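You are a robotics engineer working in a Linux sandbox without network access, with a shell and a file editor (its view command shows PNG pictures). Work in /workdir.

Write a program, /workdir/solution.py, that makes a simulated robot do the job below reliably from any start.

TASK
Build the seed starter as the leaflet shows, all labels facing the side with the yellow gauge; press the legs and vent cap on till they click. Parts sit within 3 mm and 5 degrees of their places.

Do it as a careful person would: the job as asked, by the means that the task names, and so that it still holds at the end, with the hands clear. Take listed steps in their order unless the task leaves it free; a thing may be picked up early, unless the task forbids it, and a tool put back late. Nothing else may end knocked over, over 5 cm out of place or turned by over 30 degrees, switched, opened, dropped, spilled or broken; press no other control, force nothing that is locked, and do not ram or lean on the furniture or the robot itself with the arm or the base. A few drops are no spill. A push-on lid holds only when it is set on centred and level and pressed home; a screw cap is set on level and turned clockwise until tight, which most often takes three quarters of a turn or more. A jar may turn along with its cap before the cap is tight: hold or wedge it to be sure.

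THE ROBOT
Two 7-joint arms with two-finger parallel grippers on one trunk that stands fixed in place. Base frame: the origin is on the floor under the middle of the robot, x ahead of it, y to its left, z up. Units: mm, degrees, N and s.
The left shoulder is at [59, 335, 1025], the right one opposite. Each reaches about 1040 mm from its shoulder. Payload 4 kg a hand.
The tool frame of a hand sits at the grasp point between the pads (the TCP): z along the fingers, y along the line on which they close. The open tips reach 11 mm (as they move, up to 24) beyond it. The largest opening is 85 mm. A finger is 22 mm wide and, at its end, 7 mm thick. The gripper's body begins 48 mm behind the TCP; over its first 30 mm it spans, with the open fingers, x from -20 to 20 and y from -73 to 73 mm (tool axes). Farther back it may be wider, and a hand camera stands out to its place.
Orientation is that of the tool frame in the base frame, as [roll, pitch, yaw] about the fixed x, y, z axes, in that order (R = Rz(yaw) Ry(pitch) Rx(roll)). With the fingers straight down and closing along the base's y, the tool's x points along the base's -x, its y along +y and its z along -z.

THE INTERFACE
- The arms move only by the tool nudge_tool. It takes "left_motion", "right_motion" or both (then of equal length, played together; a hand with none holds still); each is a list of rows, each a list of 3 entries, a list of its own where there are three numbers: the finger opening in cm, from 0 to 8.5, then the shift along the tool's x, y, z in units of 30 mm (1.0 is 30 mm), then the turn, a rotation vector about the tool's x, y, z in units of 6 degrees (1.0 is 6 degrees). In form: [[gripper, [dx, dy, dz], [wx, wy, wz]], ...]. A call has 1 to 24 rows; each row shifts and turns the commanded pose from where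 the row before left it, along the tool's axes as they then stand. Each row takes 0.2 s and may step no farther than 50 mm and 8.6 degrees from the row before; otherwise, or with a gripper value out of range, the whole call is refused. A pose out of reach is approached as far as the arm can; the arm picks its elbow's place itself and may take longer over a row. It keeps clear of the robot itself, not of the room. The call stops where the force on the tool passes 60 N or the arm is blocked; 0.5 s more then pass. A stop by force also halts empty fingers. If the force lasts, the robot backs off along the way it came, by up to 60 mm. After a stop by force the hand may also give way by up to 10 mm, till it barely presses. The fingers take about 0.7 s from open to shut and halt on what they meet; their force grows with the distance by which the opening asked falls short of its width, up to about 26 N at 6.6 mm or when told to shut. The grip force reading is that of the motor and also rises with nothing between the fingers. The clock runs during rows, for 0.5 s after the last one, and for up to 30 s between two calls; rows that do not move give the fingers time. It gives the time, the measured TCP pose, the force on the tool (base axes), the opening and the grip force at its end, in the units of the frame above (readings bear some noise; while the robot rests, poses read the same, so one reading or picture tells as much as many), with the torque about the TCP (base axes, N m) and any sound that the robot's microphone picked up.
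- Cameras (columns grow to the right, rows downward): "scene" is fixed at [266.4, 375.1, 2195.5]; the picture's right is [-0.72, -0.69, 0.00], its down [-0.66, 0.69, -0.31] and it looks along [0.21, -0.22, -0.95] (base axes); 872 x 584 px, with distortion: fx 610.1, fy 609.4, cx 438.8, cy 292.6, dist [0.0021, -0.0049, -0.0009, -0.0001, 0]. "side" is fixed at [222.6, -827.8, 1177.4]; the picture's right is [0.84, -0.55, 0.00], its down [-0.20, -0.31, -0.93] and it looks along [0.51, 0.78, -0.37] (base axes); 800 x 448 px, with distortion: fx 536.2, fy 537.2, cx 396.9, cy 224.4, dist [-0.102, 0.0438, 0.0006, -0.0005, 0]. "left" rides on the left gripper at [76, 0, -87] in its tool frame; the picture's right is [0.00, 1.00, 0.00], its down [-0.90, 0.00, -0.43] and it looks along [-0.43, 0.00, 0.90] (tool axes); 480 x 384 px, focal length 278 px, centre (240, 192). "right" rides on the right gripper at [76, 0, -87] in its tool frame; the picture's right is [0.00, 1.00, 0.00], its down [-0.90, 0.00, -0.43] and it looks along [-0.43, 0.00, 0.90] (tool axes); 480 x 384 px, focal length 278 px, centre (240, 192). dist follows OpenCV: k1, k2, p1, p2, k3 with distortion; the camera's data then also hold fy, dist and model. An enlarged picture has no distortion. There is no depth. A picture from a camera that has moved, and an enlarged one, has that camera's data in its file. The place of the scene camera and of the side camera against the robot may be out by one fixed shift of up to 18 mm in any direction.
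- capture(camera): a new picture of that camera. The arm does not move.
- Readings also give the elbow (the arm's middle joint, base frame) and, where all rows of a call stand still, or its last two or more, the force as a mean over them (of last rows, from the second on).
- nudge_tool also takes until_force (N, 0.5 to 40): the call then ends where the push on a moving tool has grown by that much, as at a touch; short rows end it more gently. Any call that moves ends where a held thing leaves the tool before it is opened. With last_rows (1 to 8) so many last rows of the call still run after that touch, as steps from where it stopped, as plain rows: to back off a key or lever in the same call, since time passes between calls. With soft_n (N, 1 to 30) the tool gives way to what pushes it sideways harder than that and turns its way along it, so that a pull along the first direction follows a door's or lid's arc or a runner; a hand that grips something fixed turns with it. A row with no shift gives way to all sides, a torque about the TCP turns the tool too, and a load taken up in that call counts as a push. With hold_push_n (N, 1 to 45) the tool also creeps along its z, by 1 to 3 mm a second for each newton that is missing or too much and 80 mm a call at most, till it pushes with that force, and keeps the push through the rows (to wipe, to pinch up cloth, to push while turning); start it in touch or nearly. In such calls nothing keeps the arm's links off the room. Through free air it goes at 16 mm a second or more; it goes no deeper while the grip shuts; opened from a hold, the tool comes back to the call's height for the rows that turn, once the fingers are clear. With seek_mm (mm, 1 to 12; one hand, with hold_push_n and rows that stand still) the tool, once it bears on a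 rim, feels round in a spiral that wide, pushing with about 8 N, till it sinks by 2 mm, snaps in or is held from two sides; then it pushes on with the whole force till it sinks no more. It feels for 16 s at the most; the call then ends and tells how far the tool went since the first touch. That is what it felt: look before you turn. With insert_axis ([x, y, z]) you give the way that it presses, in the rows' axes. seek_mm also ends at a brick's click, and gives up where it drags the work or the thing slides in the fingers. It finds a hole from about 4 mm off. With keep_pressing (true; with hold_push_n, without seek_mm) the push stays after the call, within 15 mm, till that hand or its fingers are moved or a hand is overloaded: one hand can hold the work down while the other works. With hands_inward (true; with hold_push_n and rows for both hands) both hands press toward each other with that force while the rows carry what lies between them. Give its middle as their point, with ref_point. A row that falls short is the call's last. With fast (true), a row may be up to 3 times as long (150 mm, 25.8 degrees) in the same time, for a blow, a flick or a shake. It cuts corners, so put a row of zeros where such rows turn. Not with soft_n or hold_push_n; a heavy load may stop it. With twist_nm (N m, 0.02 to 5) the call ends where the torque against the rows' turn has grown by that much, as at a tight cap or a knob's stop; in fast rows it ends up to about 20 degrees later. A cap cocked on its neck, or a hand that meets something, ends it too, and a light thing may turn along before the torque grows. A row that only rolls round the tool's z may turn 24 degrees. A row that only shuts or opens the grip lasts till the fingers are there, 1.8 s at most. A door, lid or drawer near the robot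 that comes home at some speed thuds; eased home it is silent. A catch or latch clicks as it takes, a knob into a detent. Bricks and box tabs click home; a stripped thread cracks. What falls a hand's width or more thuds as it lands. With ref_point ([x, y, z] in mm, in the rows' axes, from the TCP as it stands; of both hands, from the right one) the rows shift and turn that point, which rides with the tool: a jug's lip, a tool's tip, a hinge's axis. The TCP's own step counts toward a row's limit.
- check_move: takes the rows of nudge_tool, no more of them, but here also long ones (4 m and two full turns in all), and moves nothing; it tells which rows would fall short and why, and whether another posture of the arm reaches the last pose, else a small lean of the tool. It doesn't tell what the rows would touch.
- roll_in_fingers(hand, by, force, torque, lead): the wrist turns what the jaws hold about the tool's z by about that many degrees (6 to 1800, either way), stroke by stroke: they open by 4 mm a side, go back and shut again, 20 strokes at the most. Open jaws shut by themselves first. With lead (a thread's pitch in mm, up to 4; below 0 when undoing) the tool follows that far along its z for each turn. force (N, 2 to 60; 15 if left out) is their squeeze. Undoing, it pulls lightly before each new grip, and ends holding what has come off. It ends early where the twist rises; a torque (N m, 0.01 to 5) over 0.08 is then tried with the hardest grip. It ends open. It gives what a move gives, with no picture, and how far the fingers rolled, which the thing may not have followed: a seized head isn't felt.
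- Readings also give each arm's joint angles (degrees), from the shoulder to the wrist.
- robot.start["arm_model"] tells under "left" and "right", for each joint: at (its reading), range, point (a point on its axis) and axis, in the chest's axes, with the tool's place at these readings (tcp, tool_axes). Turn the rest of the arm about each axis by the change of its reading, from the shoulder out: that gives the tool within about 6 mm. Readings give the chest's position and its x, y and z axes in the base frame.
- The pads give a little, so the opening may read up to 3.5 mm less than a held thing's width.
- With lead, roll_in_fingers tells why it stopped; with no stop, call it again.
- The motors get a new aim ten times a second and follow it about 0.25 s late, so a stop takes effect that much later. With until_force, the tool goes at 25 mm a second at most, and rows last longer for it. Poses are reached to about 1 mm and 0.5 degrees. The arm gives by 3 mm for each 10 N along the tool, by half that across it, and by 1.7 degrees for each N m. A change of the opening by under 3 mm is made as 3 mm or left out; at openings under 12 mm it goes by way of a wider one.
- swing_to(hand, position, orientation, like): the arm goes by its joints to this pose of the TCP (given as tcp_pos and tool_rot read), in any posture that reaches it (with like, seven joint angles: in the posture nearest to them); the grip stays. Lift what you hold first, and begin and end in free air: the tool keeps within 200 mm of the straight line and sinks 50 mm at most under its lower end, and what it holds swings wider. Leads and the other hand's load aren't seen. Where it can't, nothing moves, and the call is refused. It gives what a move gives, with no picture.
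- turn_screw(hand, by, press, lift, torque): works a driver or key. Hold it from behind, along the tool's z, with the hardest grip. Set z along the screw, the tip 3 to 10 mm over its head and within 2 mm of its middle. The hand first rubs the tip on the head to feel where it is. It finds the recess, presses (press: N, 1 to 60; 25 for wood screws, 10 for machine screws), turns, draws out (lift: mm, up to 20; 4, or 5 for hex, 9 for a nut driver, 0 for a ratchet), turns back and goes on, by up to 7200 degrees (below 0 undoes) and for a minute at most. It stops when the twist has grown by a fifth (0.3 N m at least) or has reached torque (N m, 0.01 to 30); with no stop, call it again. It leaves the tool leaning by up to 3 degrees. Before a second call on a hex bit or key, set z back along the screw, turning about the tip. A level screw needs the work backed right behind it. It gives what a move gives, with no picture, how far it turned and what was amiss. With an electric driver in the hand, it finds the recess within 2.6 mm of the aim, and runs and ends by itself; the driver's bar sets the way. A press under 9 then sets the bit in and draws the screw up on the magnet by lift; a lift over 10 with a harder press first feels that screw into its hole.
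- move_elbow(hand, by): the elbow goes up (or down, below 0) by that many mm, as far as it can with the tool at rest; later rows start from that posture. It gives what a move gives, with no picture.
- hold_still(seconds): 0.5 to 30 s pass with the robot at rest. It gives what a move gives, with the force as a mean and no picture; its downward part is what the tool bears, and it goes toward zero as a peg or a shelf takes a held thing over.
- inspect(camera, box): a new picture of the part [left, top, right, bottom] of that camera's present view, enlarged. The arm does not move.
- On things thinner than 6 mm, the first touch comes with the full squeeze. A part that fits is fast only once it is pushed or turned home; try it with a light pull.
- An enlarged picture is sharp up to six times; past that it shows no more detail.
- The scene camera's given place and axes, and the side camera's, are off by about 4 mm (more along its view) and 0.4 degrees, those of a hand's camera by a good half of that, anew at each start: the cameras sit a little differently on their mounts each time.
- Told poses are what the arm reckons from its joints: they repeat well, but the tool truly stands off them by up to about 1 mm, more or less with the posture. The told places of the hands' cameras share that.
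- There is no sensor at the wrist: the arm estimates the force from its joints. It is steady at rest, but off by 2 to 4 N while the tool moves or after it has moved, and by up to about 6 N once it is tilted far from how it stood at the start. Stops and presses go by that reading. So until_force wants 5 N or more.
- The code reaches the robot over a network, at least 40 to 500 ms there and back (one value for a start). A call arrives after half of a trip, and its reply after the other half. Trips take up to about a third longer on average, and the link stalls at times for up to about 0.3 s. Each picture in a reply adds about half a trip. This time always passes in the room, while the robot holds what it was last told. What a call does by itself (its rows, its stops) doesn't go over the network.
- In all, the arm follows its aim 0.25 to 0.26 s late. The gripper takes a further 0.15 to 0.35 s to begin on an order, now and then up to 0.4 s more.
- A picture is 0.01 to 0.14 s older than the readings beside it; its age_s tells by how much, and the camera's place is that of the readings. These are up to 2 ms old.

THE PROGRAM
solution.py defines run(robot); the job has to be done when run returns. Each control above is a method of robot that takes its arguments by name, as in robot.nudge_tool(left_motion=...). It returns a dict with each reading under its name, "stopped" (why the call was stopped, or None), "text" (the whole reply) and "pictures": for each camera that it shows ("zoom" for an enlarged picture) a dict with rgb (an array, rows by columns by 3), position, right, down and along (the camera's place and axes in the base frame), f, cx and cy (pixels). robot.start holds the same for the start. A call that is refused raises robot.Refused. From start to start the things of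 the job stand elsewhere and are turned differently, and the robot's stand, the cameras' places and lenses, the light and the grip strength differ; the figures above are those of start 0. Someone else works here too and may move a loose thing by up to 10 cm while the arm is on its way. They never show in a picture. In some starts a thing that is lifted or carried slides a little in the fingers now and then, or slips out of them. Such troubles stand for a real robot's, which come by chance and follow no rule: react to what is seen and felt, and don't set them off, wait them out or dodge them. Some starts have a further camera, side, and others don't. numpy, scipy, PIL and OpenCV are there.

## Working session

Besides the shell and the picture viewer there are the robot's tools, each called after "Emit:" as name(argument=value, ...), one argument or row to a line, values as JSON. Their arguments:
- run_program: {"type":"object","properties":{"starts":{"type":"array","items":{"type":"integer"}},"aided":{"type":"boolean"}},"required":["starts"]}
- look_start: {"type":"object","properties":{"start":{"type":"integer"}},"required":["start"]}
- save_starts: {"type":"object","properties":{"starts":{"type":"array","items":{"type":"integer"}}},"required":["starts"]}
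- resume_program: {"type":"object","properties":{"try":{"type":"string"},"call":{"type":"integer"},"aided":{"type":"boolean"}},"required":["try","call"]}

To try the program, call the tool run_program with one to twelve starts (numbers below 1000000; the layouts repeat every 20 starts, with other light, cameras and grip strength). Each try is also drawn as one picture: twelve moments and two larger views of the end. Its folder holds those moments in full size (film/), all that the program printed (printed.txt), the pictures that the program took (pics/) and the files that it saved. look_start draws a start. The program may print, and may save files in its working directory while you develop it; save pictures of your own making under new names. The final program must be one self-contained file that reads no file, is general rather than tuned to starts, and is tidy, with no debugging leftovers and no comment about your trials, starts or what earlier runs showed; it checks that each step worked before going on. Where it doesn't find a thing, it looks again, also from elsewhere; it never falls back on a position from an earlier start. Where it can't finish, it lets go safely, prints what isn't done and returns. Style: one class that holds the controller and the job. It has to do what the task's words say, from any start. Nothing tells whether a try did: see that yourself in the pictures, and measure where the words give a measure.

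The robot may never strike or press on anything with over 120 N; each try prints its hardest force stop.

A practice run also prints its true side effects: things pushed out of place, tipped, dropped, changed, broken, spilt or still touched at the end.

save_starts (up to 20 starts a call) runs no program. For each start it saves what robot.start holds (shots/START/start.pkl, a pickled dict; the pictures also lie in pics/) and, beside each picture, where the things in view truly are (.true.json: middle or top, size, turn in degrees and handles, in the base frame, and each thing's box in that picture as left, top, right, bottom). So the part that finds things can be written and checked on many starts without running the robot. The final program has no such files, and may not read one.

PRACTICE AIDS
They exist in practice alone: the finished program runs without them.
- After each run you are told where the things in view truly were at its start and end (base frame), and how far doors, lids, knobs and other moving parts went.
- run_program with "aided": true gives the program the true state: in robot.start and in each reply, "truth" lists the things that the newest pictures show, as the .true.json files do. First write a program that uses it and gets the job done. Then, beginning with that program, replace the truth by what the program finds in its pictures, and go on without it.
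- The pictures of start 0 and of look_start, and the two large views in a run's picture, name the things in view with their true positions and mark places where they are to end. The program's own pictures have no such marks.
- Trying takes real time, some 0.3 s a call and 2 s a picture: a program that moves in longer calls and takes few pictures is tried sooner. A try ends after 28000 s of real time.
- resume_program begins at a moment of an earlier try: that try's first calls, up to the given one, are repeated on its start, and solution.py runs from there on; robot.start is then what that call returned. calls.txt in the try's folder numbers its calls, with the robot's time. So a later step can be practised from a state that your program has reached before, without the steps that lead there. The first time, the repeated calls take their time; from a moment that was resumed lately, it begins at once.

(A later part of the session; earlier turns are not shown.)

```bash
cd /workdir && wc -l src/* dev/*.py && cat src/10_head.py src/20_parts.py
```

```text
   108 src/10_head.py
   225 src/20_parts.py
   233 src/30_class.py
   268 src/40_vision.py
   232 src/45_survey.py
   207 src/50_plan.py
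   328 src/60_skills.py
    35 dev/ba.py
    74 dev/base.py
     8 dev/build.py
    18 dev/colors.py
    55 dev/dimlib.py
    79 dev/dims.py
    20 dev/dims2.py
     7 dev/dims3.py
    15 dev/env.py
    13 dev/gripview.py
    93 dev/hook.py
    19 dev/mkresume.py
    12 dev/mont.py
    15 dev/ortho.py
    27 dev/refine.py
     9 dev/sub.py
    18 dev/t_dome.py
    13 dev/t_feat.py
    20 dev/t_legs.py
    30 dev/t_none.py
    26 dev/t_plan.py
    37 dev/t_scene.py
    34 dev/t_stock.py
     8 dev/x_survey.py
  2286 total
"""Builds the seed starter of the leaflet: legs, deck, pots, labels, dome and vent cap.

Lengths are in mm and angles in degrees.  A pose is a 4 x 4 matrix in the robot's base frame.
Every part has its origin in the middle of its foot, z up and its long side along y, so that all
seats share the orientation of the tray, whose gauge lies towards -x.
"""
from functools import lru_cache
from itertools import product
from types import SimpleNamespace as Record

import cv2
import numpy as np
from scipy.optimize import least_squares
from scipy.spatial.transform import Rotation

# ---------------------------------------------------------------------------------- geometry


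def pose_at(position=(0, 0, 0), turn=(0, 0, 0)):
    """Pose from a position and a rotation vector."""
    pose = np.eye(4)
    pose[:3, :3] = Rotation.from_rotvec(np.asarray(turn, float), degrees=True).as_matrix()
    pose[:3, 3] = position
    return pose


def upright(position, yaw=0.0):
    return pose_at(position, (0, 0, yaw))


def lying(middle, yaw, length):
    """Pose of a part that lies with its z axis along `yaw` and its x axis down."""
    return upright(middle, yaw) @ pose_at(turn=(0, 90, 0)) @ pose_at((0, 0, -length / 2))


def tool_pose(position, heading, lean=0.0):
    """Fingers down with the camera towards `heading`; the tips swing that way by `lean`."""
    return upright(position, heading) @ pose_at(turn=(0, -lean, 0)) @ pose_at(turn=(180, 0, 0))


def shifted(pose, shift):
    moved = pose.copy()
    moved[:3, 3] += shift
    return moved


def raised(pose, height):
    return shifted(pose, (0, 0, height))


def inverse(pose):
    return np.linalg.inv(pose)


def carried(pose, points):
    return np.asarray(points, float) @ pose[:3, :3].T + pose[:3, 3]


def turn_of(pose):
    return Rotation.from_matrix(pose[:3, :3]).as_rotvec(degrees=True)


def azimuth(vector):
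    return np.degrees(np.arctan2(vector[..., 1], vector[..., 0]))


def tilt_of(pose):
    return np.degrees(np.arccos(np.clip(pose[2, 2], -1, 1)))


def wrapped(angle):
    return (angle + 180) % 360 - 180


def ring(radius, z, centre=(0, 0)):
    angle = np.linspace(0, 2 * np.pi, 36, endpoint=False)
    return np.c_[centre[0] + radius * np.cos(angle), centre[1] + radius * np.sin(angle),
                 np.full(36, float(z))]


def oblong(half_x, half_y, z, corner=0.1, centre=(0, 0)):
    angle = np.radians(np.add.outer([0, 90, 180, 270], [0, 30, 60, 90]))
    x = np.c_[[1, -1, -1, 1]] * (half_x - corner) + corner * np.cos(angle)
    y = np.c_[[1, 1, -1, -1]] * (half_y - corner) + corner * np.sin(angle)
    return np.c_[centre[0] + x.ravel(), centre[1] + y.ravel(), np.full(16, float(z))]


def box(half_x, half_y, bottom, top, centre=(0, 0)):
    return [centre[0] - half_x, centre[1] - half_y, bottom,
            centre[0] + half_x, centre[1] + half_y, top]


def walls(half_x, half_y, thickness, bottom, top):
    half = thickness / 2
    return ([box(half, half_y, bottom, top, (side * (half_x - half), 0)) for side in (-1, 1)]
            + [box(half_x, half, bottom, top, (0, side * (half_y - half))) for side in (-1, 1)])


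def skin(boxes, spacing):
    """Points on the faces of boxes."""
    points = []
    for low, high in np.reshape(boxes, (-1, 2, 3)):
        counts = np.ceil((high - low) / spacing).astype(int) + 1
        grid = np.stack(np.meshgrid(*map(np.linspace, low, high, counts)), -1).reshape(-1, 3)
        points.append(grid[((grid == low) | (grid == high)).any(1)])
    return np.vstack(points)


# ----------------------------------------------------------------------------------- the kit

# Weights on the logarithms of red, green and blue that rise by 1 or more on entering a thing.
BLUISH = (-5, -5, 10)
WHITISH = (-3.5, -3.5, 10)
GREENISH = (-5, 5, 0)
REDDISH = (5, -5, 0)
YELLOWISH = (0, 5, -5)
WOODEN = (4, 0, -4)
GLASSY = (-20, 0, 20)
SLATY = (0, -7, 7)
LIGHT = (1.5, 1.5, 1.5)
DARK = (-1.5, -1.5, -1.5)

PEG_PLACES = list(product((50, -50), (-102, 102)))
POT_PLACES = list(product((36, -36), (60, 0, -60)))     # the back row, then the front row
LABEL_ORDER = ("red label", "yellow label", "blue label")
RACK_PLACES = (-95, -57, -19, 19, 57, 95)
TRAY_FLOOR, DECK_LEVEL, DECK_PLATE, RACK_FLOOR = 4.0, 44.0, 5.5, 6.0
SLOT_FLOOR, CHIMNEY_TOP, LEG_HOLD = 28.0, 109.0, 24.0
# How far above its seat a part may first touch what takes it.
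ENTRY = {"leg": 9, "deck": 10, "pot": 46, "dome": 62, "cap": 13, **dict.fromkeys(LABEL_ORDER, 33)}
# How far short of its seat a part may come to rest and still be in.
SLACK = {"leg": 4.5, "deck": 4, "pot": 8, "dome": 4, "cap": 6.5, **dict.fromkeys(LABEL_ORDER, 16)}
CAP_LEVEL = 96.0
CLICKING = ("leg", "cap")
CONVINCING = {"dome": 0.3, "rack": 0.4, "pot": 0.45}


def spread_of(kind):
    """How far a first sighting may be out, in three shifts and three turns."""
    if kind in LABEL_ORDER:
        return 2, 2, 0.5, 1.5, 2, 2
    return {"deck": (5, 5, 2, 4, 4, 3), "dome": (10, 10, 0.7, 0.2, 0.2, 4),
            "pot": (5, 5, 0.7, 0.3, 0.3, 8),
            "leg": (4, 4, 0.5, 0.5, 0.5, 8)}.get(kind, (5, 5, 0.7, 0.3, 0.3, 3))


def edge(rings, tints, within=(), beyond=(), facing=0):
    """A convex piece whose outline shows, inside and outside those of its sister pieces."""
    return Record(points=np.vstack(rings), tints=np.array(tints, np.float32).T,
                  within=within, beyond=beyond, facing=facing)


def shape(edges, boxes, turns=2):
    """`turns` is the order of the symmetry about z, 0 for a round part."""
    boxes = np.array(boxes, float)
    return Record(edges=edges, boxes=boxes, turns=turns,
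                  points=np.vstack([piece.points for piece in edges]),
                  corners=np.array([skin([each], 500) for each in boxes]), skin=skin(boxes, 14),
                  height=boxes[:, 5].max())


def deck_edges():
    edges = [edge([oblong(79, 120, 0), oblong(79, 120, 12)], [BLUISH, SLATY])]
    through = -np.array([BLUISH, SLATY])
    for place in POT_PLACES:
        first = len(edges)
        edges += [edge([oblong(24, 24, 2, centre=place)], through, within=[first + 1]),
                  edge([oblong(24, 24, 4.5, centre=place)], through, within=[first])]
    return edges


def peg_edge(place):
    return edge([ring(4, 3, place), ring(4, 10, place), ring(2.85, 12, place)], [REDDISH])


def label_shape(tints):
    plate = [oblong(1.1, half, z) for half, z in ((6, 0), (9, 3), (9, 77), (6, 80))]
    return shape([edge(plate, tints)], [box(1.1, 9, 0, 80)])


SHAPES = {
    "tray": shape(
        [edge([oblong(97.2, 137.2, 28.5, 8), oblong(90, 130, 0, 8)], [GREENISH])]
        + [peg_edge(place) for place in PEG_PLACES],
        walls(97.2, 137.2, 4, 0, 29) + [box(93, 133, 0, 2.5), box(5, 22, 0, 29, (-100, 0))]
        + [box(halves[0], halves[1], 0, 12, (x * centre[0], y * centre[1]))
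           for x, y in product((-1, 1), repeat=2)
           for halves, centre in (((8, 26), (102, 124)), ((26, 8), (84, 142)))]),
    "peg": shape([peg_edge((0, 0))], [box(4, 4, 0, 12)], 0),
    "leg": shape(
        [edge([ring(8, 0), ring(8, 40)], [WHITISH, REDDISH], beyond=[1]),
         edge([ring(4, 40), ring(4, 46.8), ring(2.25, 50)], [WHITISH, REDDISH], beyond=[0]),
         edge([ring(2.25, 50)], 2 * np.array([LIGHT, DARK]), within=[0], facing=1),
         edge([ring(4, 40), ring(4, 46.8)], 2 * np.array([LIGHT, DARK]), within=[0], facing=1)],
        [box(8, 8, 0, 40), box(4, 4, 40, 50)], 0),
    "deck": shape(
        deck_edges(),
        walls(79.5, 120.5, 2.5, 0, 13) + [box(12, 120, 0, DECK_PLATE)]
        + [box(9, 120, 0, DECK_PLATE, (x, 0)) for x in (-69, 69)]
        + [box(79, half, 0, DECK_PLATE, (0, side * y))
           for side in (-1, 1) for half, y in ((6, 30), (18, 102))]),
    "pot": shape(
        [edge([oblong(19.2, 19.2, 0, 3.5), oblong(25, 25, 61, 3.5)], [REDDISH]),
         edge([oblong(23.7, 23.7, 61, 2.3)], [(-3, 0, 0)], facing=1),
         edge([oblong(1.6, 9.5, 56)], [DARK], facing=1)],
        [box(22, 22, 0, 30), box(25, 25, 30, 61)]),
    "red label": label_shape([REDDISH]),
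    "yellow label": label_shape([YELLOWISH]),
    "blue label": label_shape([BLUISH]),
    "dome": shape(
        [edge([oblong(75, 116, 0, 4), oblong(60.3, 102, 81.3, 5.4)], [GLASSY], beyond=[1]),
         edge([ring(15, 82.7), ring(15, 106.3), ring(13.6, 107.5)], [(20, -20, 0), LIGHT]),
         edge([ring(10.9, 107.5)], [DARK], facing=1)],
        [box(75, 116, 0, 30), box(70, 111, 30, 60), box(64, 106, 60, 85),
         box(15, 15, 85, CHIMNEY_TOP)]),
    "cap": shape(
        [edge([ring(19, 0), ring(19, 14), ring(17, 16)], [GREENISH])], [box(19, 19, 0, 16)], 0),
    "rack": shape(
        [edge([oblong(19, 113, 0), oblong(19, 113, 31.5)], [WOODEN])]
        + [edge([oblong(3.4, 11.7, 31.5, centre=(0, y))], [DARK], facing=1) for y in RACK_PLACES],
        [box(19, 113, 0, 30)]),
    "block": shape(
        [edge([oblong(18, 80, 0), oblong(18, 80, 14.5)], [WOODEN])]
        + [edge([ring(8.5, 14.5, (0, y))], [DARK], facing=1) for y in (-60, -20, 20, 60)],
        [box(18, 80, 0, 14.5)]),
}


def middle_of(thing):
    return carried(thing.pose, (0, 0, SHAPES[thing.kind].height / 2))


def sight(count, colour, heights, plan, holes=(), period=180, least=0.55, sure=0.5):
    """How a loose thing shows from above: `colour` tests tints relative to the table's."""
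    return Record(count=count, colour=colour, heights=heights, plan=plan, holes=holes,
                  period=period, least=least, sure=sure)


def is_green(red, blue, light):
    return red < -0.25


def is_wood(red, blue, light):
    return (blue < -0.15) & (red > 0.07) & (light > -0.85)


def is_glassy(red, blue, light):
    return (blue - red > 0.06) & (red < -0.015) & (red > -0.2) & (light > -0.5)


SIGHTS = {
    "tray": sight(1, is_green, (0, 28), [oblong(93, 133, 0)]),
    "deck": sight(1, lambda red, blue, light: (blue > 0.1) & (light < -0.6) & (red > -0.25),
                  (16,), [oblong(79, 120, 0)], [oblong(23, 23, 0, centre=at) for at in POT_PLACES]),
    "dome": sight(1, is_glassy, (15, 85), [oblong(62, 103, 0)], least=0.35, sure=0.2),
    "block": sight(1, is_wood, (0, 14), [oblong(18, 80, 0)], least=0.4, sure=0.55),
    "rack": sight(1, is_wood, (0, 32), [oblong(18, 111, 0)], least=0.4, sure=0.3),
    "pot": sight(6, lambda red, blue, light: (red > 0.12) & (light < -0.55),
                 (0, 30, 61), [oblong(21, 21, 0)], period=90),
    "cap": sight(1, is_green, (0, 16), [ring(18, 0)], period=1, sure=0.6),
    "leg": sight(4, lambda red, blue, light: (blue > 0.05) & (abs(red) < 0.15) & (light > -0.6),
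                 (8,), [oblong(8, 20, 0, centre=(0, -5)), oblong(4, 5, 0, centre=(0, 20))],
                 period=360, least=0.4, sure=0.66),
}

# --------------------------------------------------------------------------------- the robot

HANDS = {"left": 1, "right": -1}
UPPER_ARM, FOREARM, HAND_LENGTH = 420.8, 314.4, 309.6
CAMERA_MOUNT = pose_at((75.85, 0, -87.2), (0, -25.47, 0)) @ pose_at(turn=(0, 0, 90))
LONGEST_SPAN = 728.0
TABLE_GUESS = 740.0
PAD_GIVE = 2.0
CELL, GRID = 5.0, 360
LEANS = (-45, -30, -15, 0, 10, 20, 30, 38, 45)


def cells(points):
    """Columns and rows of points in a plan of the table."""
    return np.clip(points[:, :2] / CELL + (0, GRID / 2), 0, GRID - 1).round().astype(np.int32)


def other_hand(hand):
    return "left" if hand == "right" else "right"


def tip_reach(opening):
    """How far the finger tips stand out past the tool point."""
    return np.sqrt(57.15 ** 2 - (opening / 2 - 4.9) ** 2) - 32.3


def finger_boxes(opening):
    gap, tip = opening / 2, tip_reach(opening)
    return np.array([box(half_x, wide / 2, tip - back, tip - front, (0, side * (gap + wide / 2)))
                     for side in (-1, 1)
                     for half_x, wide, front, back in ((11, 7, 0, 7), (11, 13, 7, 37),
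                                                       (18, 21, 35, 50), (18, 37, 41, 58))])


def body_boxes(opening):
    tip = tip_reach(opening)
    return np.array([box(20, 56 + opening / 4, tip - 72, tip - 56),
                     box(20, 64 + opening / 7, -102, tip - 72), box(40, 40, -230, -85),
                     box(10, 18, -130, -78, (-48, 0)), box(31, 16, -130, -80, (69, 0)),
                     box(22, 46, -175, -125, (60, 0))])


def hand_screens(tool, opening):
    """The parts of a hand that show in its own camera."""
    palm = body_boxes(opening)[:2]
    palm[0, 5] = -48
    return [(tool, finger_boxes(opening)), (tool, palm)]


@lru_cache(maxsize=None)
def hand_points(opening):
    """Points on the fingers and on the rest of the hand."""
    fingers = finger_boxes(opening)
    slim = fingers[:, 3] < 15
    return skin(fingers[slim], 3.5), skin(np.vstack([fingers[~slim], body_boxes(opening)]), 12)


def grasp(point, heading, lean, width, cost=0.0, frame=np.eye(4)):
    """Pads whose lowest corners are level with a point and that cover the line above it."""
    side = np.sign(lean) or 1
    back = side * 11 * max(1 - abs(lean) / 45, 0)
    corner = carried(upright(point, heading), (-back, 0, 0))
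    tool = tool_pose(corner, heading, lean) @ pose_at((side * 11, 0, -tip_reach(width)))
    return Record(tool=frame @ tool, pivot=frame @ upright(np.add(point, (0, 0, 8)), heading),
                  width=width, lean=lean,
                  cost=cost + (lean / (40 if lean > 0 else 20)) ** 2)
```

```bash
cd /workdir && cat src/30_class.py src/40_vision.py
```

```text
class SeedStarterBuilder:
    """The controller of both arms and the job that they do."""

    def __init__(self, robot):
        self.robot = robot
        self.readings = robot.start
        self.sounds = ""
        self.table = TABLE_GUESS
        self.camera_error = {camera: np.eye(4) for camera in ("scene", *HANDS)}
        self.shoulder = {hand: np.add(robot.start["chest position"],
                                      robot.start["arm_model"][hand]["point"][0]) * (1, 1, 0)
                         + (0, 0, robot.start["chest position"][2]) for hand in HANDS}
        self.bias = {hand: np.zeros(3) for hand in HANDS}
        self.lens = {hand: self.unpack(robot.start["pictures"][hand], hand) for hand in HANDS}
        self.aim = {hand: self.tool(hand) for hand in HANDS}
        self.grip = dict.fromkeys(HANDS, 85.0)
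        self.load = dict.fromkeys(HANDS)
        self.parked = dict.fromkeys(HANDS, False)
        self.tray = None
        self.things = []
        self.vacant = []
        self.steps = []

    @staticmethod
    def require(success, what):
        if not success:
            raise RuntimeError(what)

    # ------------------------------------------------------------------------------- the arms

    def command(self, control, **arguments):
        self.readings = getattr(self.robot, control)(**arguments)
        self.sounds += str(self.readings.get("heard", ""))
        return not self.readings["stopped"]

    def tool(self, hand):
        """The measured pose of a hand."""
        pose = pose_at(self.readings[hand + "_tcp_pos"] + self.bias[hand])
        pose[:3, :3] = Rotation.from_euler("xyz", self.readings[hand + "_tool_rot"],
                                           degrees=True).as_matrix()
        return pose

    def opening(self, hand):
        return float(np.clip(self.readings[hand + "_grip_width"], 0, 85))

    def force(self, hand):
        return np.array(self.readings[hand + "_ft_force"], float)

    def follow(self, hand, poses, **options):
        """Sends a hand through poses, one a row; False if it was stopped."""
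        for first in range(0, len(poses), 24):
            rows = []
            for pose in poses[first:first + 24]:
                step = inverse(self.aim[hand]) @ pose
                rows.append([self.grip[hand] / 10, (step[:3, 3] / 30).tolist(),
                             (turn_of(step) / 6).tolist()])
                self.aim[hand] = pose
            self.parked[hand] = False
            if not self.command("nudge_tool", **{hand + "_motion": rows}, **options):
                self.aim[hand] = self.tool(hand)
                return False
        return True

    def set_grip(self, hand, opening):
        self.grip[hand] = min(opening, 85.0)
        self.follow(hand, [self.aim[hand]])

    def open_wide(self, hand):
        if self.opening(hand) < 80:
            self.set_grip(hand, 85)

    def wrist(self, hand, tool):
        """From the shoulder to the wrist."""
        return tool[..., :3, 3] - HAND_LENGTH * tool[..., :3, 2] - self.shoulder[hand]

    def heading(self, hand, tool):
        """The camera's side, counted on from the arm's own direction as the wrist turns it."""
        arm = azimuth(self.wrist(hand, tool))
        return arm + wrapped(azimuth(tool[..., :3, 1]) + 90 - arm)

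    def within_reach(self, hand, tool):
        """The pose, drawn level towards the shoulder as far as the arm needs."""
        wrist = self.wrist(hand, tool)
        level = np.hypot(*wrist[:2])
        most = np.sqrt(max(LONGEST_SPAN ** 2 - wrist[2] ** 2, 1))
        return shifted(tool, np.r_[wrist[:2], 0] * min(most / level - 1, 0))

    def way(self, hand, start, end, pace=42.0):
        """Poses from start to end, easing in and out and turning the way the wrist allows."""
        headings = [self.heading(hand, pose) for pose in (start, end)]
        first, last = (upright((0, 0, 0), -heading) @ pose
                       for heading, pose in zip(headings, (start, end)))
        swing = turn_of(inverse(first) @ last)
        turn = abs(headings[1] - headings[0]) + np.linalg.norm(swing)
        length = np.linalg.norm(end[:3, 3] - start[:3, 3])
        if length < 0.01 and turn < 0.01:
            return []
        count = int(np.ceil(1.5 * max((length + 1.5 * turn) / pace, turn / 8)))
        poses = []
        for share in np.arange(1, count + 1) / count:
            share = share * share * (3 - 2 * share)
            pose = (upright((0, 0, 0), headings[0] + share * (headings[1] - headings[0]))
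                    @ first @ pose_at(turn=share * swing))
            pose[:3, 3] = start[:3, 3] + share * (end[:3, 3] - start[:3, 3])
            poses.append(self.within_reach(hand, pose))
        return poses

    def glide(self, hand, *stations, lead=(), pace=42.0):
        """Moves through free air by straight stretches and makes up for what the arm lags."""
        poses, last = list(lead), [self.aim[hand], *lead][-1]
        for station in stations:
            station = self.within_reach(hand, station)
            poses += self.way(hand, last, station, pace)
            last = station
        if not self.follow(hand, poses):
            return False
        for _ in range(2):
            miss = inverse(self.tool(hand)) @ last
            if np.linalg.norm(miss[:3, 3]) < 1.5 and np.linalg.norm(turn_of(miss)) < 0.8:
                return True
            self.aim[hand] = self.tool(hand)
            if not self.follow(hand, self.way(hand, self.aim[hand], last, pace)):
                return False
        return np.linalg.norm(self.tool(hand)[:3, 3] - last[:3, 3]) < 4

    def bulk(self, hand):
        """Points on a hand and its load, in the tool's frame."""
        load = self.load[hand]
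        if not load:
            return np.vstack(hand_points(round(self.grip[hand])))
        return np.vstack([*hand_points(round(load.width)),
                          carried(load.hold, SHAPES[load.thing.kind].skin)])

    def lowest(self, hand, tool):
        return carried(tool, self.bulk(hand))[:, 2].min()

    def relief(self):
        """Heights over the bench in cells, with the leaflet and all things somewhat widened."""
        heights = np.full((GRID, GRID), self.table + 12, np.float32)
        boxes = [corners for thing in self.standing()
                 for corners in carried(thing.pose, SHAPES[thing.kind].corners)]
        for corners in sorted(boxes, key=lambda corners: corners[:, 2].max()):
            cv2.fillConvexPoly(heights, cv2.convexHull(cells(corners)),
                               max(float(corners[:, 2].max()), self.table + 12))
        (left, near), (_, far) = cells(self.tray.pose[:3, 3] + [(150, -240, 0), (0, 240, 0)])
        slope = self.table + np.minimum(1.2 * CELL * np.arange(GRID - left), 230)
        heights[near:far, left:] = np.maximum(heights[near:far, left:], slope)
        return cv2.dilate(heights, cv2.getStructuringElement(cv2.MORPH_ELLIPSE, (9, 9)))

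    def headroom(self, hand, tools):
        """For each pose, the least height of the tool at which hand and load pass over all."""
        relief, bulk = self.relief(), self.bulk(hand)
        points = [carried(tool, bulk) for tool in tools]
        return np.array([tool[2, 3] + 15 + (relief[tuple(cells(each).T[::-1])] - each[:, 2]).max()
                         for tool, each in zip(tools, points)])

    def above_all(self, hand, tool):
        """The pose, raised till the hand and its load clear the highest thing on the table."""
        tops = [carried(thing.pose, SHAPES[thing.kind].points)[:, 2].max()
                for thing in self.standing()]
        clear = max([self.table + CHIMNEY_TOP, *tops]) + 22
        return raised(tool, max(clear - self.lowest(hand, tool), 0))

    def aloft(self, hand, tool):
        """The pose at travelling height; a load goes no higher than it has to."""
        if not self.load[hand]:
            return self.above_all(hand, tool)
        return raised(tool, max(self.headroom(hand, [tool])[0] - tool[2, 3], 0))

    def carry(self, hand, goal):
        """Takes the load to a goal by the lowest of a few bows, away from the table's edge."""
        start = self.aim[hand]
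        line = [start] + self.way(hand, start, goal, 30)
        run = (goal - start)[:3, 3] * (1, 1, 0)
        share = np.linspace(0, 1, len(line))
        share = share * share * (3 - 2 * share)
        apart = abs(np.subtract.outer(*[np.arange(len(line))] * 2))
        bows = []
        for bend in (0, -0.5, 0.5, -1, 1):
            poses = [shifted(pose, bend * each * (1 - each) * np.cross(run, (0, 0, 1)))
                     for pose, each in zip(line, share)]
            needs = self.headroom(hand, poses)
            needs[[0, -1]] = np.maximum(needs[[0, -1]], (start[2, 3], goal[2, 3]))
            levels = (needs - 16 * np.maximum(apart - 1, 0)).max(1)
            poses = [self.within_reach(hand, raised(pose, level - pose[2, 3]))
                     for pose, level in zip(poses, levels)]
            brink = np.maximum(self.tray.pose[0, 3] - 110 - np.array(poses)[:, 0, 3], 0)
            strain = np.minimum(self.strain(hand, np.array(poses)), 30)
            bows.append((np.mean(levels + brink / 2 + strain) + 4 * abs(bend), len(bows), poses))
        poses = min(bows)[2]
        return self.glide(hand, goal, lead=self.way(hand, start, poses[0], 30) + poses[1:], pace=30)

    def travel(self, hand, goal):
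        """Goes up, over and down, passing in front of the leaflet behind the tray."""
        ends = [self.above_all(hand, self.aim[hand]), self.above_all(hand, goal)]
        level = max(ends[0][2, 3], ends[1][2, 3])
        detour = []
        if self.tray and abs(ends[0][1, 3] - ends[1][1, 3]) > 120:
            back = self.tray.pose[0, 3] + 80
            detour = [shifted(end, (back - end[0, 3], 0, 0)) for end in ends if end[0, 3] > back]
        if np.linalg.norm(turn_of(inverse(ends[0]) @ ends[1])) > 20 and not self.parked[hand]:
            ends, detour = ([raised(each, level - each[2, 3]) for each in poses]
                            for poses in (ends, detour))
        return self.glide(hand, ends[0], *detour, ends[1], goal)

    def feel_down(self, hand, goal, step=1.5, push=6.0):
        """Goes down to a goal in short steps till something is touched; returns the way left."""
        self.aim[hand] = self.tool(hand)
        height = self.aim[hand][2, 3] - goal[2, 3]
        heights = np.linspace(height, 0, max(int(np.ceil(height / step)), 1) + 1)
        self.follow(hand, [raised(goal, each) for each in heights[1:]], until_force=push)
        return self.tool(hand)[2, 3] - goal[2, 3]

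    def park(self, hand):
        """Takes an arm aside, out of the other's way and the scene camera's view."""
        if self.parked[hand]:
            return
        side = HANDS[hand]
        self.glide(hand, raised(self.aloft(hand, self.aim[hand]), 50))
        goal = tool_pose(self.shoulder[hand] + (90, side * 330, 25), side * 60)
        angles = Rotation.from_matrix(goal[:3, :3]).as_euler("xyz", degrees=True)
        try:
            self.command("swing_to", hand=hand, position=goal[:3, 3].tolist(),
                         orientation=angles.tolist(), like=[-75, 10, 0, 100, 0, 70, 0])
            self.aim[hand] = self.tool(hand)
        except self.robot.Refused:
            self.glide(hand, goal)
        self.parked[hand] = True

    def give_way(self, hand):
        """Parks the other arm."""
        self.park(other_hand(hand))

    # ------------------------------------------------------------------------------- pictures

    def unpack(self, shot, camera):
        """A picture with its camera's pose as corrected by the calibration."""
        told = np.eye(4)
        told[:3] = np.c_[shot["right"], shot["down"], shot["along"], shot["position"]]
        picture = Record(rgb=cv2.GaussianBlur(np.asarray(shot["rgb"], np.float32), (0, 0), 0.6),
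                         focal=np.array([shot["f"], shot.get("fy", shot["f"])]),
                         centre=np.array([shot["cx"], shot["cy"]]) - 0.5,
                         camera=camera, told=told, tool=None, screens=[])
        if camera in HANDS:
            picture.tool = told @ inverse(CAMERA_MOUNT)
            picture.pose = told @ self.camera_error[camera]
            self.bias[camera] = self.bias[camera] + 0.5 * (picture.tool - self.tool(camera))[:3, 3]
            picture.screens = hand_screens(picture.tool, self.opening(camera))
        else:
            picture.pose = self.camera_error[camera] @ told
        return picture

    def capture(self, camera):
        return self.unpack(self.robot.capture(camera=camera)["pictures"][camera], camera)

    def enlarge(self, camera, low, high):
        reply = self.robot.inspect(camera=camera, box=[int(round(v)) for v in (*low, *high)])
        return self.unpack(reply["pictures"]["zoom"], camera)

    def close_up(self, hand, points, margin=6.0):
        """The hand camera's picture, enlarged to the part that shows the points."""
        view = self.view_from(hand, self.tool(hand), self.opening(hand))
        pixels, depth = self.project(view, points)
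        size = np.array(view.rgb.shape[1::-1])
        pad = margin * view.focal[0] / np.median(depth)
        low, high = np.clip([pixels.min(0) - pad, pixels.max(0) + pad], 0, size)
        half = size / 2 * np.clip(((high - low) / size).max(), 1 / 6, 1)
        if half[0] > 0.45 * size[0]:
            return self.capture(hand)
        middle = np.clip((low + high) / 2, half, size - half)
        return self.enlarge(hand, middle - half, middle + half)

    def view_from(self, hand, tool, opening):
        """The geometry of the picture that a hand would take at a pose."""
        view = Record(**vars(self.lens[hand]))
        view.tool, view.pose = tool, tool @ CAMERA_MOUNT @ self.camera_error[hand]
        view.screens = hand_screens(tool, opening)
        return view

    @staticmethod
    def project(picture, points):
        seen = (points - picture.pose[:3, 3]) @ picture.pose[:3, :3]
        depth = np.maximum(seen[..., 2], 1.0)
        return seen[..., :2] / depth[..., None] * picture.focal + picture.centre, depth

    @staticmethod
    def sample(picture, pixels):
        pixels = pixels.astype(np.float32)
        return cv2.remap(picture.rgb, pixels[..., 0], pixels[..., 1], cv2.INTER_LINEAR,
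                         borderMode=cv2.BORDER_REPLICATE)

    def in_sight(self, picture, points, screens=()):
        """Which points lie in the picture and behind none of the screens' boxes."""
        pixels, _ = self.project(picture, points)
        seen = ((pixels > 3) & (pixels < np.array(picture.rgb.shape[1::-1]) - 4)).all(-1)
        for pose, boxes in list(screens) + picture.screens:
            local = inverse(pose)
            eye = carried(local, picture.pose[:3, 3])
            ray = (carried(local, points) - eye)[:, None] + 1e-9
            ends = [(boxes[:, :3] - 0.8 - eye) / ray, (boxes[:, 3:] + 0.8 - eye) / ray]
            enter, leave = np.minimum(*ends).max(-1), np.maximum(*ends).min(-1)
            seen &= ~((enter < leave) & (enter < 1) & (leave > 0)).any(1)
        return seen

    # -------------------------------------------------------------- fitting models to edges

    def outline(self, picture, kind, pose, screens=()):
        """Visible points of a thing's outlines (own frame), their normals and their pieces."""
        edges = SHAPES[kind].edges
        pixels = [self.project(picture, carried(pose, piece.points))[0] for piece in edges]
        corners = [cv2.convexHull(each.astype(np.float32), returnPoints=False)[:, 0]
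                   for each in pixels]
        eye = carried(inverse(pose), picture.pose[:3, 3])
        sides = []
        for each, index in zip(pixels, corners):
            run = each[np.roll(index, -1)] - each[index]
            length = np.linalg.norm(run, axis=1) + 1e-9
            sides.append((each[index], np.c_[run[:, 1], -run[:, 0]] / length[:, None], length))
        points, normals, pieces = [np.zeros((0, 3))], [np.zeros((0, 2))], [np.zeros(0, int)]
        for number, (piece, index) in enumerate(zip(edges, corners)):
            aloft = eye - piece.points[-1]
            if piece.facing and aloft[2] < 0.5 * np.linalg.norm(aloft):
                continue
            _, normal, length = sides[number]
            way = np.r_[0, np.cumsum(length)]
            stops = np.arange(1.0, way[-1], np.clip(way[-1] / 160, 2, 12))
            side = np.searchsorted(way, stops) - 1
            share = ((stops - way[side]) / length[side])[:, None]
            point = ((1 - share) * piece.points[index][side]
                     + share * piece.points[np.roll(index, -1)][side])
            pixel = self.project(picture, carried(pose, point))[0]
            keep = np.ones(len(point), bool)
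            for other in (*piece.within, *piece.beyond):
                start, outward, _ = sides[other]
                inside = (((pixel[:, None] - start) * outward).sum(-1) < 0).all(1)
                keep &= inside == (other in piece.within)
            points.append(point[keep])
            normals.append(normal[side][keep])
            pieces.append(np.full(keep.sum(), number))
        points, normals, pieces = np.vstack(points), np.vstack(normals), np.concatenate(pieces)
        seen = self.in_sight(picture, carried(pose, points), screens)
        return points[seen], normals[seen], pieces[seen]

    def profiles(self, picture, kind, pose, pivot, screens, reach):
        """Colours and edge strengths across the outline, and how it moves with the pose."""
        points, normals, pieces = self.outline(picture, kind, pose, screens)
        if len(points) < 4:
            return None
        world = carried(pose, points)
        pixels, depth = self.project(picture, world)
        scale = picture.focal[0] / np.median(depth)
        half = int(np.ceil(reach * scale)) + 7
        across = np.arange(-half, half + 1.0)
        line = pixels[:, None] + normals[:, None] * across[:, None]
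        along = np.c_[-normals[:, 1], normals[:, 0]][:, None]
        colours = np.mean([self.sample(picture, line + along * k) for k in (-2, -1, 0, 1, 2)], 0)
        logs = np.log(colours + 8)
        drop = np.zeros_like(logs)
        drop[:, 2:-2] = (logs[:, :-4] + logs[:, 1:-3] - logs[:, 3:-1] - logs[:, 4:]) / 2
        strength = np.zeros(drop.shape[:2])
        for number in np.unique(pieces):
            tints = SHAPES[kind].edges[number].tints
            strength[pieces == number] = (drop[pieces == number] @ tints).max(-1)
        local = carried(inverse(pivot), world)
        slopes = np.stack([
            ((self.project(picture, carried(pivot @ pose_at(step[:3], step[3:]), local))[0]
              - pixels) * normals).sum(1) for step in np.eye(6) * 0.01], 1) / 0.01
        return Record(colours=colours, strength=np.maximum(strength, 0), slopes=slopes,
                      half=half, scale=scale, pieces=pieces)

    @staticmethod
    def edge_places(cut, window):
        """Offsets of the edges next to the outline, where inner and outer colour mix evenly."""
        across = np.arange(-cut.half, cut.half + 1)
        rows = np.arange(len(cut.strength))
        nearness = np.exp(-0.5 * (across / window) ** 2) * (abs(across) <= cut.half - 4)
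        peak = (np.sqrt(cut.strength) * nearness).argmax(1)
        peak = np.clip(peak, 4, 2 * cut.half - 4)
        patch = cut.colours[rows[:, None], peak[:, None] + np.arange(-3, 4)]
        change = patch[:, 0] - patch[:, -1]
        steps = np.maximum((-np.diff(patch, axis=1) * change[:, None]).sum(-1), 0) ** 2 + 1e-6
        offsets = across[peak] + steps @ np.arange(-2.5, 3) / steps.sum(1)
        return offsets, np.clip(cut.strength[rows, peak], 0, 1)

    def fit(self, pictures, kind, guess, spread, pivot=None, screens=()):
        """The pose of a thing from its outlines, with the share of them that really show.

        `spread` tells how far the guess may be out: three shifts and three turns about the
        axes of `pivot`, which are by default the base's, through the thing's middle.
        """
        spread = np.array(spread, float)
        if pivot is None:
            pivot = upright(carried(guess, (0, 0, SHAPES[kind].height / 2)))
        hold = inverse(pivot) @ guess
        size = np.linalg.norm(carried(hold, SHAPES[kind].points), axis=1).max()
        reach = 2 * np.hypot(spread[:3].max(), size * np.radians(spread[3:].max()))
        draws = np.random.default_rng(0).normal(size=(1500, 6))
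        change, score = np.zeros(6), 0.0
        for stage, share in enumerate((1, 0.5, 0.2, 0.1, 0.05, 0, 0, 0)):
            here = pivot @ pose_at(change[:3], change[3:])
            cuts = [self.profiles(picture, kind, here @ hold, here, screens,
                                  max(reach * share, 1.5)) for picture in pictures]
            cuts = [cut for cut in cuts if cut]
            if not cuts:
                return guess, 0.0
            if stage < 3:
                trials = np.vstack([np.zeros(6), draws * spread * share])
                merit = sum(self.support(cut, trials, reach * share / 12) for cut in cuts)
                merit = merit / len(cuts) - 0.008 * (((change + trials) / spread) ** 2).sum(1)
                change = change + trials[merit.argmax()]
                continue
            found = [self.edge_places(cut, max(reach * share, 0.5) * cut.scale + 1.5)
                     for cut in cuts]
            offsets, weights = (np.concatenate(each) for each in zip(*found))
            slopes = np.vstack([cut.slopes for cut in cuts])
            noise = np.concatenate([np.full(len(cut.slopes), 0.4 + 0.08 * cut.scale)
                                    for cut in cuts])
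            step = np.zeros(6)
            for slack in (4, 2, 1, 1):
                miss = (offsets - slopes @ step) / noise
                trust = 0.25 * weights ** 2 / (1 + (miss / slack) ** 2) / noise ** 2
                step = np.linalg.solve(slopes.T * trust @ slopes + np.diag(spread ** -2.0),
                                       slopes.T * trust @ offsets - change / spread ** 2)
            change = change + step
            score = ((weights > 0.3) & (abs(miss) < 2.5)).sum() / max(len(miss), 25)
        return pivot @ pose_at(change[:3], change[3:]) @ hold, float(score)

    @staticmethod
    def support(cut, trials, blur):
        """Mean edge strength under the outline for each trial change of the pose."""
        width = 2 * int(blur * cut.scale) + 1
        strength = cv2.dilate(np.tanh(cut.strength).astype(np.float32), np.ones((1, width)))
        strength = cv2.blur(strength, (width, 1))
        index = np.clip(np.rint(cut.slopes @ trials.T).astype(int) + cut.half, 0, 2 * cut.half)
        return np.take_along_axis(strength, index, 1).mean(0)

    # --------------------------------------------------------------------- finding loose things

    def top_view(self, pictures, area, height):
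        """The pictures laid out on a level plane, at 2 mm a cell; NaN where none shows it."""
        grid = np.stack(np.meshgrid(np.arange(area[0], area[2], 2.0),
                                    np.arange(area[1], area[3], 2.0), [height]), -1)[:, :, 0]
        colours = np.full(grid.shape, np.nan, np.float32)
        for picture in pictures:
            pixels, depth = self.project(picture, grid)
            seen = ((pixels > 1) & (pixels < np.array(picture.rgb.shape[1::-1]) - 2)).all(-1)
            blur = picture.focal[0] / np.median(depth) * 0.8
            smooth = Record(rgb=cv2.GaussianBlur(picture.rgb, (0, 0), blur))
            colours[seen] = self.sample(smooth, pixels)[seen]
        return np.log(colours + 8)

    @staticmethod
    def table_colour(logs):
        """The commonest light colour of a top view."""
        logs = logs[np.isfinite(logs[..., 0])]
        light = logs.mean(1)
        return np.median(logs[light > np.percentile(light, 70) - 0.25], axis=0)

    def spot(self, pictures, area, kinds):
        """Likely poses of things of these kinds in an area of the table, best first."""
        views = {height: self.top_view(pictures, area, self.table + height)
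                 for height in {0}.union(*(SIGHTS[kind].heights for kind in kinds))}
        if np.isfinite(views[0]).sum() < 3000:
            return {kind: [] for kind in kinds}
        table = self.table_colour(views[0])
        spots = {}
        for kind in kinds:
            mask = np.ones(views[0].shape[:2], np.float32)
            for height in SIGHTS[kind].heights:
                red, green, blue = np.moveaxis(views[height] - table, -1, 0)
                mask *= SIGHTS[kind].colour(red - green, blue - (red + green) / 2,
                                            (red + green + blue) / 3)
            spots[kind] = [(area[0] + 2 * column, area[1] + 2 * row, yaw)
                           for row, column, yaw in self.matches(mask, SIGHTS[kind])]
        return spots

    @staticmethod
    def matches(mask, look):
        """Cells and yaws at which a thing's plan fills the mask and its surroundings do not."""
        radius = max(np.linalg.norm(plan, axis=1).max() for plan in look.plan)
        half = int(radius / 2) + 6
        yaws = np.arange(0, look.period, 6 if radius > 60 else 15)
        best, best_yaw = np.full(mask.shape, -1, np.float32), np.zeros(mask.shape)
        for yaw in yaws:
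            stencil = np.zeros((2 * half + 1, 2 * half + 1), np.float32)
            for plans, value in ((look.plan, 1), (look.holes, 0)):
                for plan in plans:
                    corners = (carried(upright((0, 0, 0), yaw), plan)[:, :2] / 2 + half) * 16
                    cv2.fillConvexPoly(stencil, corners.astype(np.int32), value, shift=4)
            around = (cv2.dilate(stencil, np.ones((9, 9))) - cv2.dilate(stencil, np.ones((3, 3))))
            match = cv2.filter2D(mask, -1, stencil / stencil.sum() - 0.8 * around / around.sum(),
                                 borderType=cv2.BORDER_CONSTANT)
            best_yaw[match > best] = yaw
            best = np.maximum(best, match)
        found = []
        while best.max() > look.least and len(found) < look.count + 3:
            row, column = np.unravel_index(best.argmax(), best.shape)
            found.append((row, column, best_yaw[row, column]))
            cv2.circle(best, (int(column), int(row)), int(radius * 0.35), -1, -1)
        return found
```

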